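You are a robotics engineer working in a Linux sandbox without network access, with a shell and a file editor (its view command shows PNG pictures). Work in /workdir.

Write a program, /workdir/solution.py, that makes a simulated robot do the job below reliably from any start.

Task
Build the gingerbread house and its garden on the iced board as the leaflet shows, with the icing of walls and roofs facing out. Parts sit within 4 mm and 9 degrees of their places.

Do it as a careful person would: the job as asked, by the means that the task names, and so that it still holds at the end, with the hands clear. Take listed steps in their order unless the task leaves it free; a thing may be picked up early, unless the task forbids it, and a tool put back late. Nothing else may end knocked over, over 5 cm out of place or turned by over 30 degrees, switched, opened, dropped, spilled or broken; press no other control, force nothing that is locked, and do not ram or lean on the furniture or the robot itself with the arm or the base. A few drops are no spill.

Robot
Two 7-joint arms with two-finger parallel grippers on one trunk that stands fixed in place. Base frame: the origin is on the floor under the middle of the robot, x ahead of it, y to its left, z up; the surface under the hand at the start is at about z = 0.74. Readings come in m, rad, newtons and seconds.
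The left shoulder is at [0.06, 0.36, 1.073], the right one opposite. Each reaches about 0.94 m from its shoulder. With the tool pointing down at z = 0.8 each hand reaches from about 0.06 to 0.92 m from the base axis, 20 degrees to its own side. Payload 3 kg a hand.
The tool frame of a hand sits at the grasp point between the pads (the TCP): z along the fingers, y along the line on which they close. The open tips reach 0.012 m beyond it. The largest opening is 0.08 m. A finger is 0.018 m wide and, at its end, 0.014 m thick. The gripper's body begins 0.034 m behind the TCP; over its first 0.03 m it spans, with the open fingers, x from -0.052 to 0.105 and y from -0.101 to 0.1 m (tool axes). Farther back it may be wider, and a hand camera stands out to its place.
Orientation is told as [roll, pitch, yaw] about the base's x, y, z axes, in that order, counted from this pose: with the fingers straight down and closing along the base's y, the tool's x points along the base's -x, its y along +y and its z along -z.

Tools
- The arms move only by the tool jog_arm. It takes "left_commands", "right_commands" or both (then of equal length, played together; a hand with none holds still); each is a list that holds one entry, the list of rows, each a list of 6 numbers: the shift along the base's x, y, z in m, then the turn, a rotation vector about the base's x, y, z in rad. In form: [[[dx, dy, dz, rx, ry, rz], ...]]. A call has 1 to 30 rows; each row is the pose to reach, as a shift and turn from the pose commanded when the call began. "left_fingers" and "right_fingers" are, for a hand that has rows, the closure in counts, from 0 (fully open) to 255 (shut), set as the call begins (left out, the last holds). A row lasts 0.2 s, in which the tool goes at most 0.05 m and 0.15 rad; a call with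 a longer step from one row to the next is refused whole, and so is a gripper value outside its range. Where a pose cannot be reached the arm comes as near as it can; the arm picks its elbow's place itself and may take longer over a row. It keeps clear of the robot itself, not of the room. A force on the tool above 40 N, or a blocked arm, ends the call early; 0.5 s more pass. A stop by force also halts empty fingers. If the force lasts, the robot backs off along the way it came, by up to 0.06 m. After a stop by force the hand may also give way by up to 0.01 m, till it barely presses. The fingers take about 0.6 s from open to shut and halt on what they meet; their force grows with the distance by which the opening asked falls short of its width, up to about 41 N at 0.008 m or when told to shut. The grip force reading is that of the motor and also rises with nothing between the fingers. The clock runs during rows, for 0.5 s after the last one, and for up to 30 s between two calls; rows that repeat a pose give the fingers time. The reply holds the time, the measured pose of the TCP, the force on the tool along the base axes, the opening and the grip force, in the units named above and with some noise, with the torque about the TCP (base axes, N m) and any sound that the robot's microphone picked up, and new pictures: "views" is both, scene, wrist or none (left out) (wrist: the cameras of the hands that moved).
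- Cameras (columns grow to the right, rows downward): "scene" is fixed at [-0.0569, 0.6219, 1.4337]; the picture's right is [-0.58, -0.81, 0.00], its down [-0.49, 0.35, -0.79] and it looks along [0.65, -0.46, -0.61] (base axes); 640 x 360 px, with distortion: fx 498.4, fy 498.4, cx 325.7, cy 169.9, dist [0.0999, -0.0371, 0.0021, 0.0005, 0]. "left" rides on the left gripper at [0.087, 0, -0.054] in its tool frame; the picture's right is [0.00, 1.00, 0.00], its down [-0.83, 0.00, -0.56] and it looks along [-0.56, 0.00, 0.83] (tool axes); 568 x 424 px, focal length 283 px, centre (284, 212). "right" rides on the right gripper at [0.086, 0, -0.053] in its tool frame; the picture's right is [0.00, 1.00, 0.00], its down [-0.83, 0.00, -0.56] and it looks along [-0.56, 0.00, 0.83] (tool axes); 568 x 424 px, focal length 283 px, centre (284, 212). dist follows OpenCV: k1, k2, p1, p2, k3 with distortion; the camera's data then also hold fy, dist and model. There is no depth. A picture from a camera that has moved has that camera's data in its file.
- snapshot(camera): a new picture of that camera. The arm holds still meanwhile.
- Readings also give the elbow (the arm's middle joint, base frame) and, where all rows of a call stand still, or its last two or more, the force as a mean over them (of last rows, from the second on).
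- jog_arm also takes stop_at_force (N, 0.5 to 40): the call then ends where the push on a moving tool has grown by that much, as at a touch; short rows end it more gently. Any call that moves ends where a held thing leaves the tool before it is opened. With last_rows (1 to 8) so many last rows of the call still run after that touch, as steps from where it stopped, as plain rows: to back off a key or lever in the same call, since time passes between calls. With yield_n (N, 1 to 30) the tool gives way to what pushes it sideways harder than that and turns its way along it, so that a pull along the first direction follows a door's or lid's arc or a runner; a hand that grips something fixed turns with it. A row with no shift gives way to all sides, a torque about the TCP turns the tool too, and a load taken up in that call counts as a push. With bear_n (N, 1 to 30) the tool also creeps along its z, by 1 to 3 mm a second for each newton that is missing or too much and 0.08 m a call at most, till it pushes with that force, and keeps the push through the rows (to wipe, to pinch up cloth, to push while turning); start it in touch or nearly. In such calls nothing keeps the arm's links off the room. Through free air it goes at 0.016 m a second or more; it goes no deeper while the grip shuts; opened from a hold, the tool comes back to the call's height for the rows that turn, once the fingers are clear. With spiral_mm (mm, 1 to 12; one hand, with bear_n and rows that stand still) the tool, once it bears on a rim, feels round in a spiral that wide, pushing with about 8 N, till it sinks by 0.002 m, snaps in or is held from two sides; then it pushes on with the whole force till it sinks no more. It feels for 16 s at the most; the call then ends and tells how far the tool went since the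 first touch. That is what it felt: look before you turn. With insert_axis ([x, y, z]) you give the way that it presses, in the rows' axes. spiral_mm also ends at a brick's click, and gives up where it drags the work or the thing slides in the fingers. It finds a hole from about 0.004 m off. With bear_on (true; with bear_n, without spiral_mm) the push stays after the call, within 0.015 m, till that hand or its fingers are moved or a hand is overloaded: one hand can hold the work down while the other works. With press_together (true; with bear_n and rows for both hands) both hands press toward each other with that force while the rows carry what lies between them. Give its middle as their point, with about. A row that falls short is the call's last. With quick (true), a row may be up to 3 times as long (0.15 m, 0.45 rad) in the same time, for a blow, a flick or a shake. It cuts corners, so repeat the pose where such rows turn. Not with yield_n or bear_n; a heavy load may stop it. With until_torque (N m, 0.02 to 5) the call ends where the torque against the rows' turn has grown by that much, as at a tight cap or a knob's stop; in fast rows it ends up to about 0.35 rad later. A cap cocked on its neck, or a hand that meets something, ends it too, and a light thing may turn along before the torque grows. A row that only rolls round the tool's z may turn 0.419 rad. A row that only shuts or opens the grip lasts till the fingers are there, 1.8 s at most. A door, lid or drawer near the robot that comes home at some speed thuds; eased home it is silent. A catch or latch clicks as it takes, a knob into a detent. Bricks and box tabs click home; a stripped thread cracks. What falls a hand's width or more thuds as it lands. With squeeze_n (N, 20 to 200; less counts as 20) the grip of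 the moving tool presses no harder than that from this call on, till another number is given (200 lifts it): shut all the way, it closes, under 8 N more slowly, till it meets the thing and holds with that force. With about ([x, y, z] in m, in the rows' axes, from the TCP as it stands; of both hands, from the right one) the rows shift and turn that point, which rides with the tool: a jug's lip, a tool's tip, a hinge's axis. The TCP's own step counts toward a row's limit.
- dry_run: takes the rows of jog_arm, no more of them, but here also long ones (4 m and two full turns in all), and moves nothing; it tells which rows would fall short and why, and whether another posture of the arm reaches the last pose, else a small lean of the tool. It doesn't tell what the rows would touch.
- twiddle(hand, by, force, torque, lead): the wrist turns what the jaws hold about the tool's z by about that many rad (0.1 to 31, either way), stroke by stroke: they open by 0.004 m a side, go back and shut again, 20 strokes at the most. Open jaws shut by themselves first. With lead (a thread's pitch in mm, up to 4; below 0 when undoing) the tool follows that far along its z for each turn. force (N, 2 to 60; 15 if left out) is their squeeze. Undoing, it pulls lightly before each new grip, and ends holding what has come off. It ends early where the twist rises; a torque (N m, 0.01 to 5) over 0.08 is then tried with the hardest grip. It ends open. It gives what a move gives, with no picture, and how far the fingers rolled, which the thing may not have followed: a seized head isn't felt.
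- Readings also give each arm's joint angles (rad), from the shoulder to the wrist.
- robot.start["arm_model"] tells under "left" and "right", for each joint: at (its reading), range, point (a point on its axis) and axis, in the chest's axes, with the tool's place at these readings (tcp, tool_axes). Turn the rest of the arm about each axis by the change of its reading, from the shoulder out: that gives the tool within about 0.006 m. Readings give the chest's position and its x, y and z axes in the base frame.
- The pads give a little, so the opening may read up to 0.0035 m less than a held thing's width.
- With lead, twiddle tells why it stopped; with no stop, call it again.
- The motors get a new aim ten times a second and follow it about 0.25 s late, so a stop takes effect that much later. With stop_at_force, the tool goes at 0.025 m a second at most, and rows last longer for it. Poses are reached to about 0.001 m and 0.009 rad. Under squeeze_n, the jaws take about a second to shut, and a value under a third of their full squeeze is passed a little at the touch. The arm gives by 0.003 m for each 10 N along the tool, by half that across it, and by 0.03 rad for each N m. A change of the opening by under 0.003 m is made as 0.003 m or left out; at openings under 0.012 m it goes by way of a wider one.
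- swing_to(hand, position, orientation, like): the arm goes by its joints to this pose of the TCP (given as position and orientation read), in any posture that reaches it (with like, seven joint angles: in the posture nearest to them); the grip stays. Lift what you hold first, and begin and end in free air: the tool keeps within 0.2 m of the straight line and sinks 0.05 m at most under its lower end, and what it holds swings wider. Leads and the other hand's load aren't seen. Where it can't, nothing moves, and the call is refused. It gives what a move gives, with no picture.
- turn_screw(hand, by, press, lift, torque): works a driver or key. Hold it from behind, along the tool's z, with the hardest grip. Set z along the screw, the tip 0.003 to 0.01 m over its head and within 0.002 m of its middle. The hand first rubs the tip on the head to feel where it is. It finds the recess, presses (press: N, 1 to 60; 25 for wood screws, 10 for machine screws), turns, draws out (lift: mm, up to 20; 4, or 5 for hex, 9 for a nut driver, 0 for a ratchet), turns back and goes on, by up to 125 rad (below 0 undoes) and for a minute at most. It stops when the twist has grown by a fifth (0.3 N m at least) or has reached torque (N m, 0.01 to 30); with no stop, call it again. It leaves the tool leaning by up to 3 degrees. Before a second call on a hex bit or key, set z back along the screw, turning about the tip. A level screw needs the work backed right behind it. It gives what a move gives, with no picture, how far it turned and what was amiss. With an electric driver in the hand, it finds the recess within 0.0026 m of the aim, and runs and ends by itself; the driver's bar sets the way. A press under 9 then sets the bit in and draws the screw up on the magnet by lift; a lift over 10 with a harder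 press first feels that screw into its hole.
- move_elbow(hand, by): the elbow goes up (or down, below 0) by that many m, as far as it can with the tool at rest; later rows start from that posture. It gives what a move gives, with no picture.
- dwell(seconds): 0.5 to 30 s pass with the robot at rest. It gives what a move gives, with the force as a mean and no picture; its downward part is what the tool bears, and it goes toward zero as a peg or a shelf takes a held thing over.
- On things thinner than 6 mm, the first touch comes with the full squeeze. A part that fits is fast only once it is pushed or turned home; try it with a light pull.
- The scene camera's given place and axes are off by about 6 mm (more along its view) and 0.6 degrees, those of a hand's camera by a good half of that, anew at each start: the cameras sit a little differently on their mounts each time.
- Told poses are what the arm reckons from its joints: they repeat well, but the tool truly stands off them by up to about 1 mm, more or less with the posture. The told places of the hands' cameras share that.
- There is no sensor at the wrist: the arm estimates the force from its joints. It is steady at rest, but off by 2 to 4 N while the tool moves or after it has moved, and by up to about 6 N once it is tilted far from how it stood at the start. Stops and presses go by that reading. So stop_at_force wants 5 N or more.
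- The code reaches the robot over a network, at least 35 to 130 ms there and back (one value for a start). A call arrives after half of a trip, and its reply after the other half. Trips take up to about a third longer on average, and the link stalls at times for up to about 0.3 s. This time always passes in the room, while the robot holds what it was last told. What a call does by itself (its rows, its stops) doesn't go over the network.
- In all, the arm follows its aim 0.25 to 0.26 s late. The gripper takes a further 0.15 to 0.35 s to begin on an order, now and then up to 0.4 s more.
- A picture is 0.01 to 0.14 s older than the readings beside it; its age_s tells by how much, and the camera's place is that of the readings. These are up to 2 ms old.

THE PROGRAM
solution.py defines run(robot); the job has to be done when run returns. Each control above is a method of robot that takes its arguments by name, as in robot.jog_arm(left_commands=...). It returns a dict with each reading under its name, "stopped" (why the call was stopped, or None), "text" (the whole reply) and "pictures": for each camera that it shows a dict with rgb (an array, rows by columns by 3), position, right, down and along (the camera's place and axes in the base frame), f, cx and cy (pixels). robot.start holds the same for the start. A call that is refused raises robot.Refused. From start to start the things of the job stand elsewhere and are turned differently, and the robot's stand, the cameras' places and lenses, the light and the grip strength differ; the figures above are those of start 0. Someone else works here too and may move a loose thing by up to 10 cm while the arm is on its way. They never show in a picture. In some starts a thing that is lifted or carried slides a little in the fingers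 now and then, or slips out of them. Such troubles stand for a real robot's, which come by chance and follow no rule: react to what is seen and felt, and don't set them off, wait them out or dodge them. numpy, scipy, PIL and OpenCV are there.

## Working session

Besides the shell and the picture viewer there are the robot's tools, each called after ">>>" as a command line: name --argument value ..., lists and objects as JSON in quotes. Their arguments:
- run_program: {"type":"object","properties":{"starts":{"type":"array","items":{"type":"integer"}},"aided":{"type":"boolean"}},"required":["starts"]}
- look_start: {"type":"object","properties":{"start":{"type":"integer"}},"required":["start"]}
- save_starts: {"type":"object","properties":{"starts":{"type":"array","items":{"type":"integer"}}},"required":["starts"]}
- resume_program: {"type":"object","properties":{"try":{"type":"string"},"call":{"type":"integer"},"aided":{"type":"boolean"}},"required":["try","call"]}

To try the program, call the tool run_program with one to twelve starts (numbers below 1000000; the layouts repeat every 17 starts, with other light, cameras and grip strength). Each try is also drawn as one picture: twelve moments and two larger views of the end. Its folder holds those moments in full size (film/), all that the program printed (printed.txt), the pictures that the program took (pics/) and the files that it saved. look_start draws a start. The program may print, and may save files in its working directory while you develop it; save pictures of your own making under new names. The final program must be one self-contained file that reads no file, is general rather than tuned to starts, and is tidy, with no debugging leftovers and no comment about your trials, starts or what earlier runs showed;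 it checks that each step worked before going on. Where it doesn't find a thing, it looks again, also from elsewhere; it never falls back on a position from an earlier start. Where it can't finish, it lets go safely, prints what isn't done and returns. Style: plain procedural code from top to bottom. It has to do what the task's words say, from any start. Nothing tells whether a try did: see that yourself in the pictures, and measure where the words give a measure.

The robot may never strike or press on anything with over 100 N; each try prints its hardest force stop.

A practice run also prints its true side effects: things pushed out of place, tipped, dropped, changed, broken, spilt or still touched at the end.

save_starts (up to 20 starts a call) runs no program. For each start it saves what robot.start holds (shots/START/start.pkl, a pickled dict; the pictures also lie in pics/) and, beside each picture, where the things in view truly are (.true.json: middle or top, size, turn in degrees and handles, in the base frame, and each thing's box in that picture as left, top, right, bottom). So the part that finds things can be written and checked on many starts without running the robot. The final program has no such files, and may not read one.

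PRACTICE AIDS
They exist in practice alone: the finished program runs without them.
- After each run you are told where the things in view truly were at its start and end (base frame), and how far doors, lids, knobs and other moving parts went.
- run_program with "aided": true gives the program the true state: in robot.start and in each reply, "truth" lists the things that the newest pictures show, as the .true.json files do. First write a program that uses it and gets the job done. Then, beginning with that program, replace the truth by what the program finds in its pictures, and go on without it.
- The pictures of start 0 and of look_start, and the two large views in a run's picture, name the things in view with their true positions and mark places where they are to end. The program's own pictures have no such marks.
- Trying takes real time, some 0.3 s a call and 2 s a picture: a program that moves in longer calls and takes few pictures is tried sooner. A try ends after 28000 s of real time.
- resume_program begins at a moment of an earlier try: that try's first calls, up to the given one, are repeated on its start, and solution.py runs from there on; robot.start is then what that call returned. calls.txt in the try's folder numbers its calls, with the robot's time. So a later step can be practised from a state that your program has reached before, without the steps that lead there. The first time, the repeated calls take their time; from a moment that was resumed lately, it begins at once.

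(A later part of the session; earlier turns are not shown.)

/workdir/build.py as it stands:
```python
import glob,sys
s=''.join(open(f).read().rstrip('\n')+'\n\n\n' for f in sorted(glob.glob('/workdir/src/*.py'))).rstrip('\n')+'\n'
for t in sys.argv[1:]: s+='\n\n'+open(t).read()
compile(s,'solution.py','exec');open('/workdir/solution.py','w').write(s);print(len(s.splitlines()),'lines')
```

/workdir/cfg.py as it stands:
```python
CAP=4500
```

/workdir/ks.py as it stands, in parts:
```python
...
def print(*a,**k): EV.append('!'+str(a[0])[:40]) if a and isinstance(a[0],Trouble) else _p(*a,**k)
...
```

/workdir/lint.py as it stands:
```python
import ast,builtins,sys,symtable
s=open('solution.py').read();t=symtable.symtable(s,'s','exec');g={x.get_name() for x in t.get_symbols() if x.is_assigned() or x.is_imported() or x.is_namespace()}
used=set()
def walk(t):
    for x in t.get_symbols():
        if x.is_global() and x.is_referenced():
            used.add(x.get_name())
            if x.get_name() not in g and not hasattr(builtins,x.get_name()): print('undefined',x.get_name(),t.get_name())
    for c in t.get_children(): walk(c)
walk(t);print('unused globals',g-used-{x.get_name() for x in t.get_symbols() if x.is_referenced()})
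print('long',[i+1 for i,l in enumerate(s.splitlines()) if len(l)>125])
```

View /workdir/pics/end0.png

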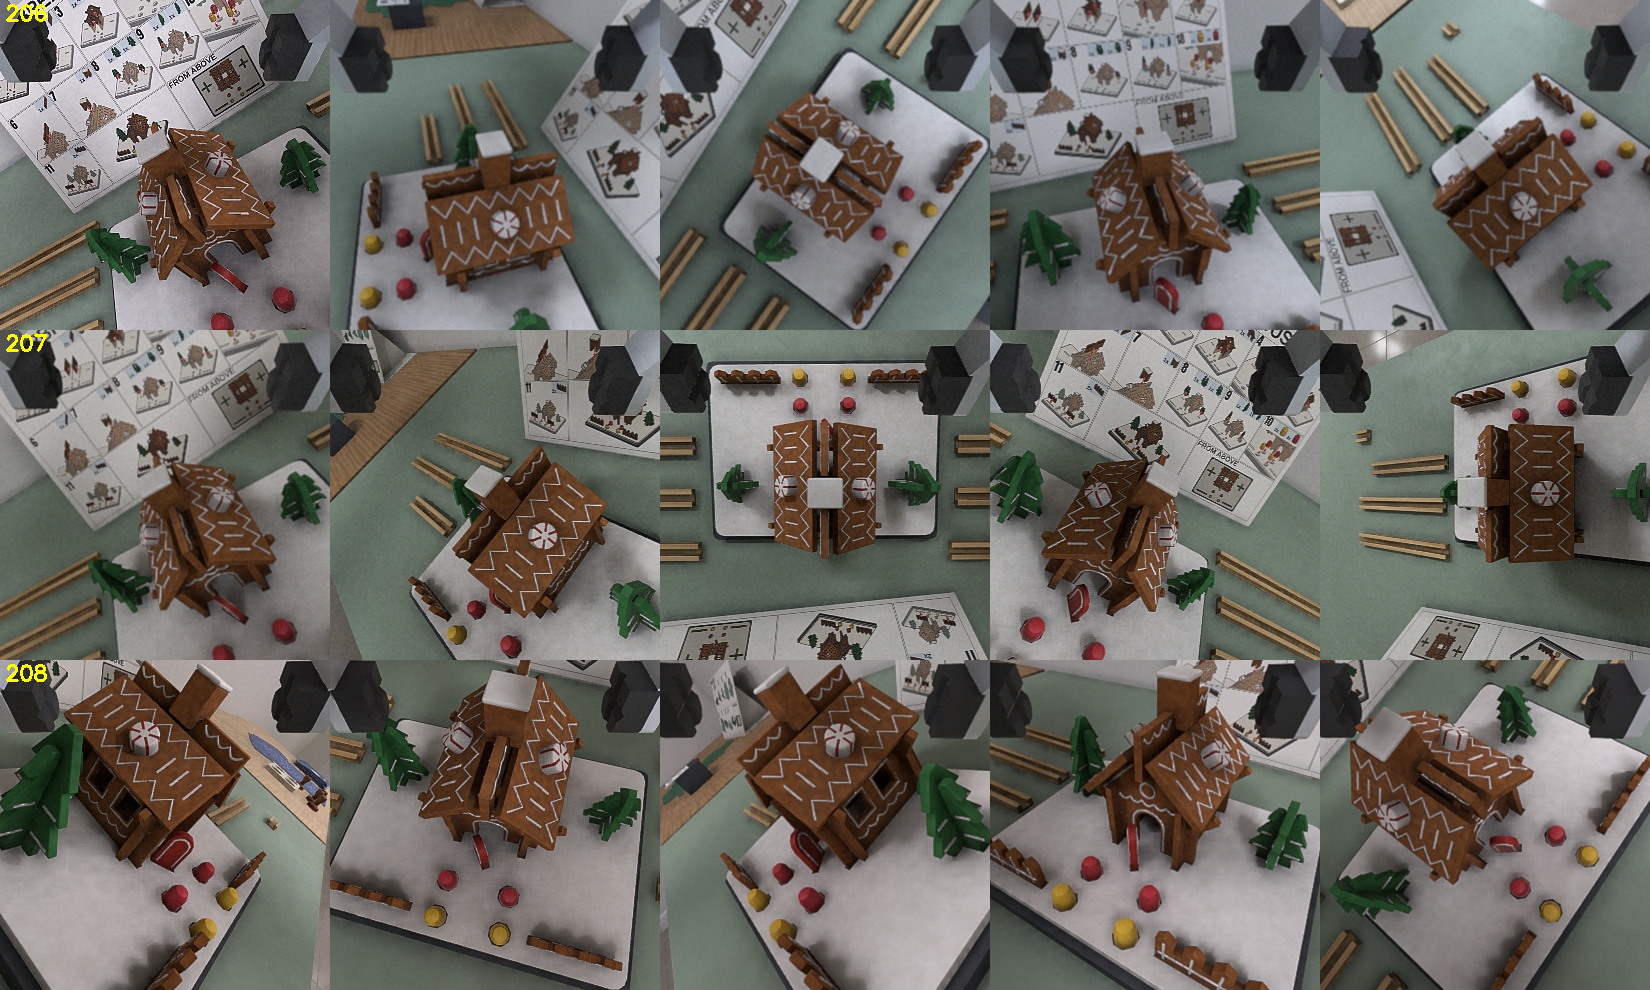

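View /workdir/pics/end1.png

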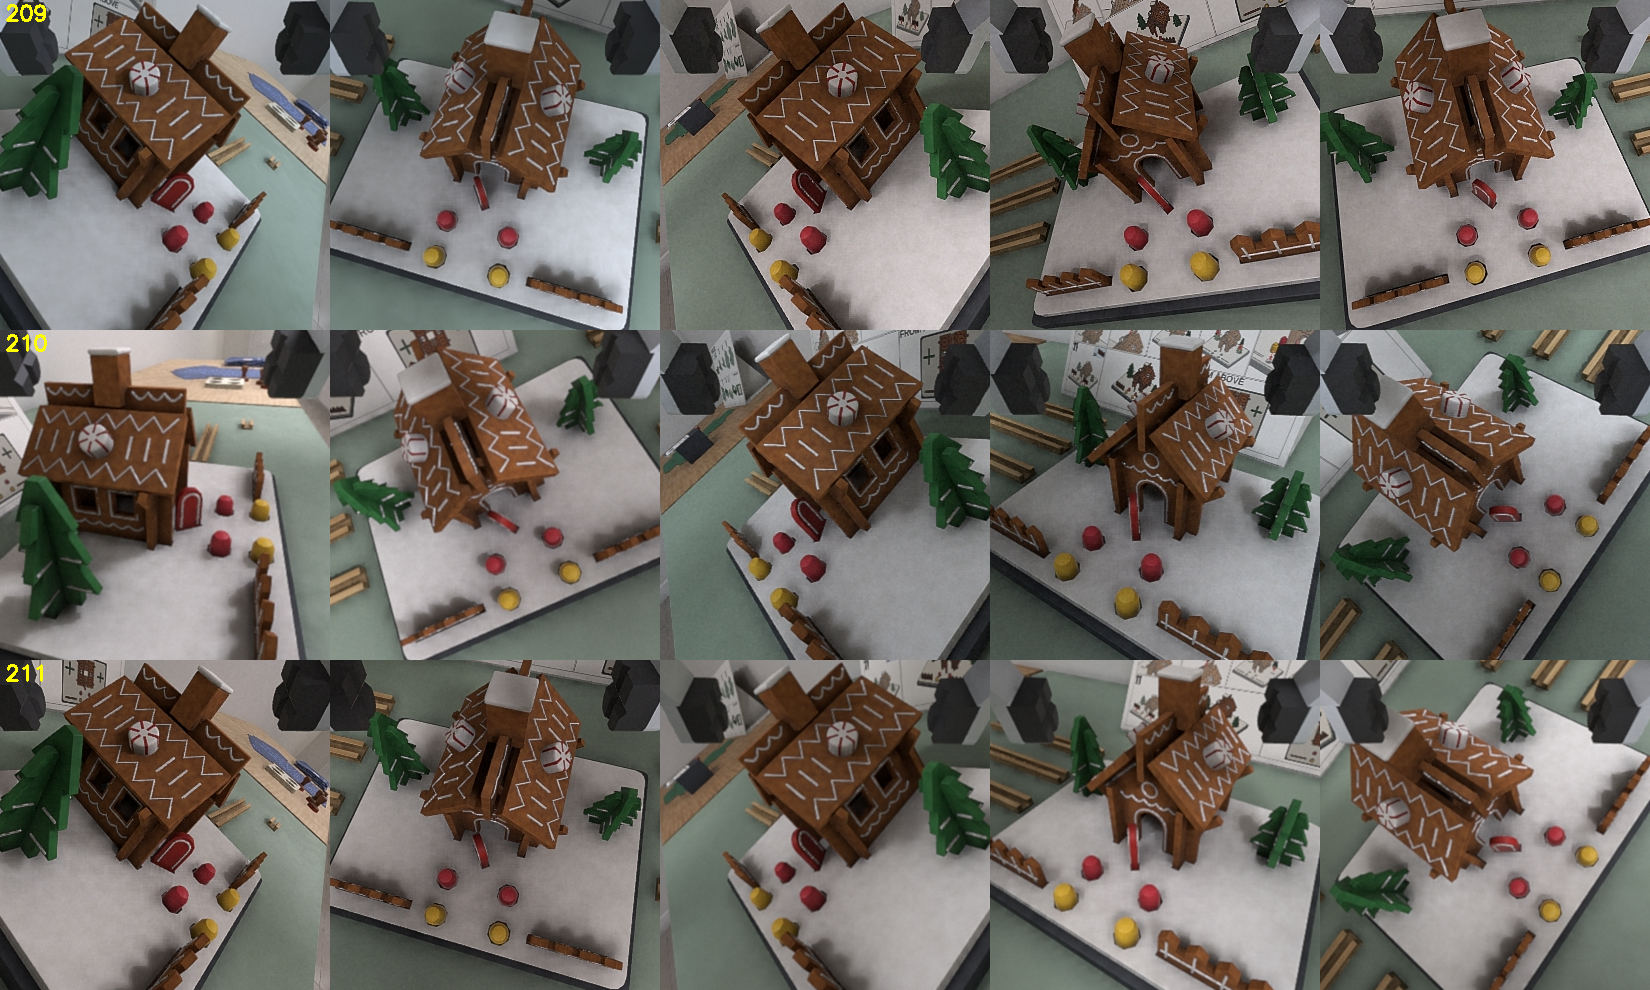

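```bash
cd /workdir; head -3 runs/046_start204/calls.txt | cut -c1-200; grep -n -i "stop" runs/046_start204/calls.txt | cut -c1-260 | head -12; cat > t103.py <<'E'
import glob,os,cv2,numpy as np
fs=sorted(glob.glob('/workdir/runs/047_start207/pics/*.png'),key=lambda f:int(os.path.basename(f).split('_')[0]))[-14:-8]
ims=[cv2.imread(f)[::-1,::-1].copy() for f in fs]
cv2.imwrite('/workdir/pics/a.png',np.vstack([np.hstack(ims[:3]),np.hstack(ims[3:])]));print(fs)
E
python t103.py
```

```text
1 2.0 s dry_run
2 4.2 s jog_arm
3 5.0 s jog_arm
['/workdir/runs/047_start207/pics/1090_left.png', '/workdir/runs/047_start207/pics/1093_left.png', '/workdir/runs/047_start207/pics/1096_left.png', '/workdir/runs/047_start207/pics/1103_right.png', '/workdir/runs/047_start207/pics/1106_right.png', '/workdir/runs/047_start207/pics/1109_right.png']
```

View /workdir/pics/a.png

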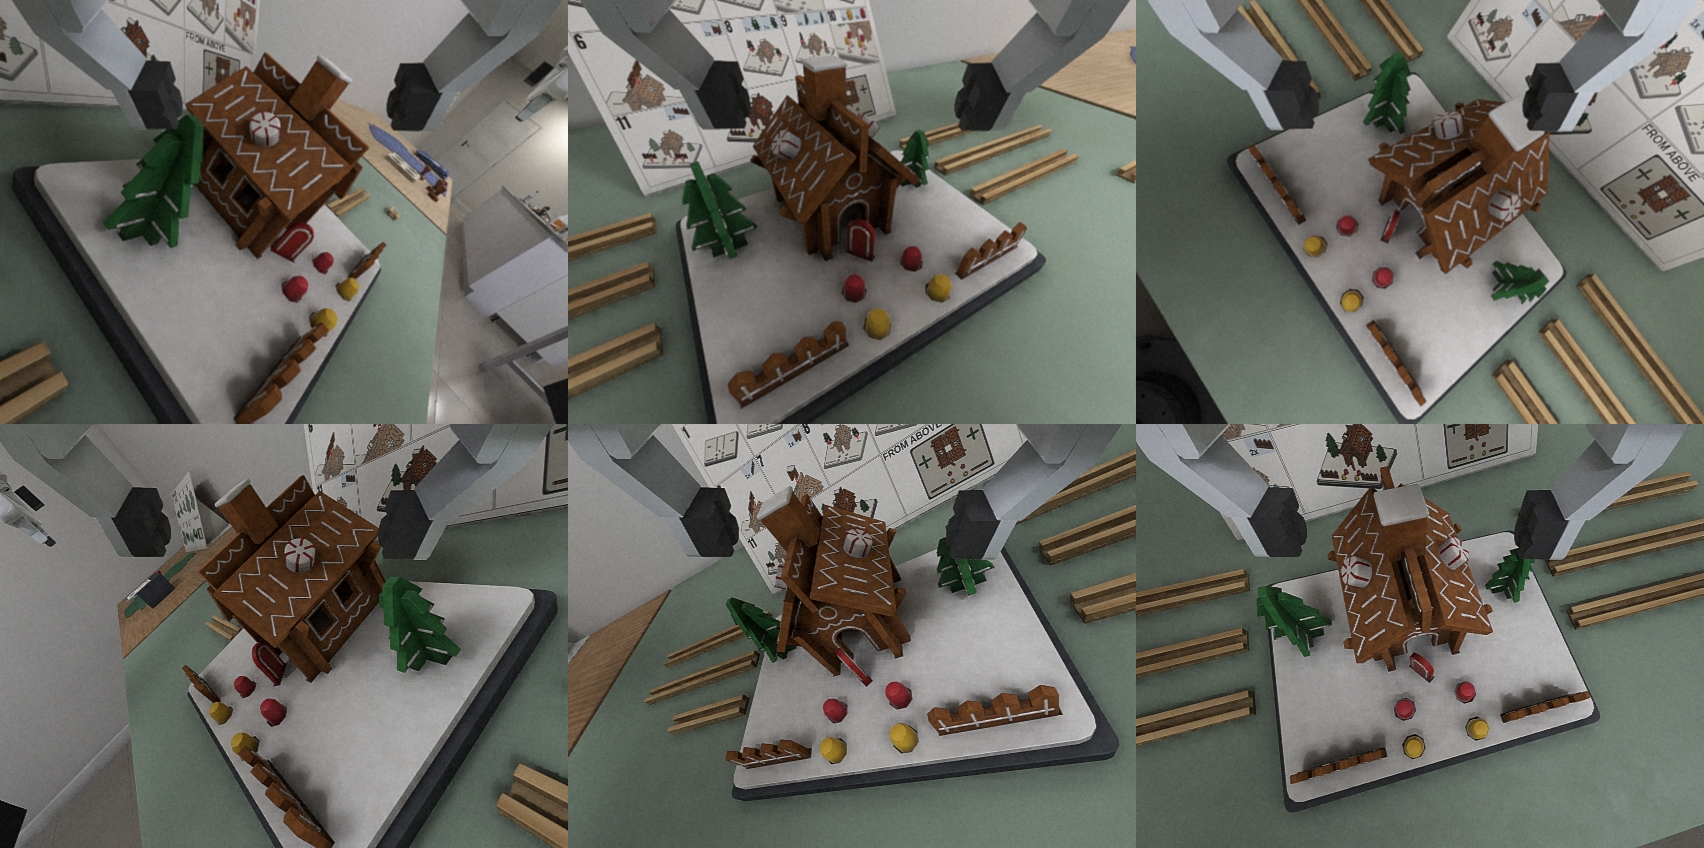

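```bash
cd /workdir; grep -n "STOP\|stopped" tail_log.py | cut -c1-220; python build.py cfg.py tail_log.py
```

```text
40:            if n=='jog_arm' and r['stopped']:
41:                h='left' if 'left_commands' in k else 'right';log('  STOP',h,r['stopped'][:70],'F',r[h+'_ft_force'],'at',r[h+'_position'])
3016 lines
```

>>> run_program --starts '[204]' --aided true

```text
start 204: the program ran to its end; ended at 1611 s after 838 calls; force stops 0; side effects: none; picture: runs/048_start204/film.png
truly, at the start (base frame, m): gingerbread side wall middle [0.68, 0.295, 0.781], turned -90.0 degrees; gingerbread side wall middle [0.68, -0.195, 0.781], turned -90.0 degrees; gingerbread door gable middle [0.755, 0.295, 0.796], turned -90.0 degrees; gingerbread window gable middle [0.755, -0.195, 0.796], turned -90.0 degrees; gingerbread roof middle [0.545, 0.358, 0.75], turned -3.0 degrees; gingerbread roof middle [0.493, -0.23, 0.75], turned -70.0 degrees; gingerbread ridge middle [0.61, 0.295, 0.763], turned -90.0 degrees; gingerbread chimney middle [0.848, 0.258, 0.76], turned -26.0 degrees; gingerbread door middle [0.54, -0.36, 0.769], turned -90.0 degrees; tall fir foot middle [0.68, 0.435, 0.788], turned -90.0 degrees; tall fir tip middle [0.755, 0.435, 0.79], turned -90.0 degrees; short fir foot middle [0.68, -0.335, 0.776], turned -90.0 degrees; short fir tip middle [0.755, -0.335, 0.777], turned -90.0 degrees; gingerbread fence middle [0.61, -0.17, 0.764], turned -90.0 degrees; gingerbread fence middle [0.61, -0.28, 0.764], turned -90.0 degrees; gumdrop middle [0.731, 0.493, 0.752], turned 5.0 degrees
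truly, at the end (base frame, m): gingerbread side wall middle [0.661, 0.083, 0.791], turned 180.0 degrees; gingerbread side wall middle [0.66, 0.017, 0.791], turned 0.0 degrees; gingerbread door gable middle [0.618, 0.05, 0.814], turned -90.0 degrees; gingerbread window gable middle [0.703, 0.05, 0.814], turned 90.0 degrees; gingerbread roof middle [0.661, 0.086, 0.848], turned -90.0 degrees; gingerbread roof middle [0.661, 0.014, 0.848], turned 90.0 degrees; gingerbread ridge middle [0.66, 0.05, 0.865], turned 0.0 degrees; gingerbread chimney middle [0.659, 0.05, 0.89], turned 90.0 degrees; gingerbread door middle [0.593, 0.055, 0.779], turned 35.0 degrees; tall fir foot middle [0.66, 0.158, 0.798], turned -90.0 degrees; tall fir tip middle [0.66, 0.158, 0.808], turned 0.0 degrees; short fir foot middle [0.66, -0.058, 0.786], turned -90.0 degrees; short fir tip middle [0.66, -0.058, 0.795], turned 180.0 degrees; gingerbread fence middle [0.53, 0.143, 0.774], turned -90.0 degrees; gingerbread fence middle [0.53, -0.043, 0.774], turned -90.0 degrees; gumdrop middle [0.562, 0.08, 0.766], turned 108.0 degrees
the short fir tip is not seen well where it was let go
The house and its garden are built.
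838 calls 1731s real 219s cpu 436MB
```

```bash
cd /workdir; python build.py; cmp solution.py runs/046_start200/solution.py && cmp solution.py runs/047_start211/solution.py && echo identical; python lint.py; python -c "import solution; print(solution.run)"; grep -n -i "pickle\|open(\|truth\|debug\|todo" solution.py; grep -n "print(" solution.py
```

```text
2909 lines
identical
unused globals {'run'}
long []
<function run at 0x7fb1e2b55c60>
2485:        print(trouble)
2837:        print(trouble)
2895:            print(trouble)
2907:            print(trouble)
2909:    print("Not done: " + ", ".join(undone) if undone else "The house and its garden are built.")
```

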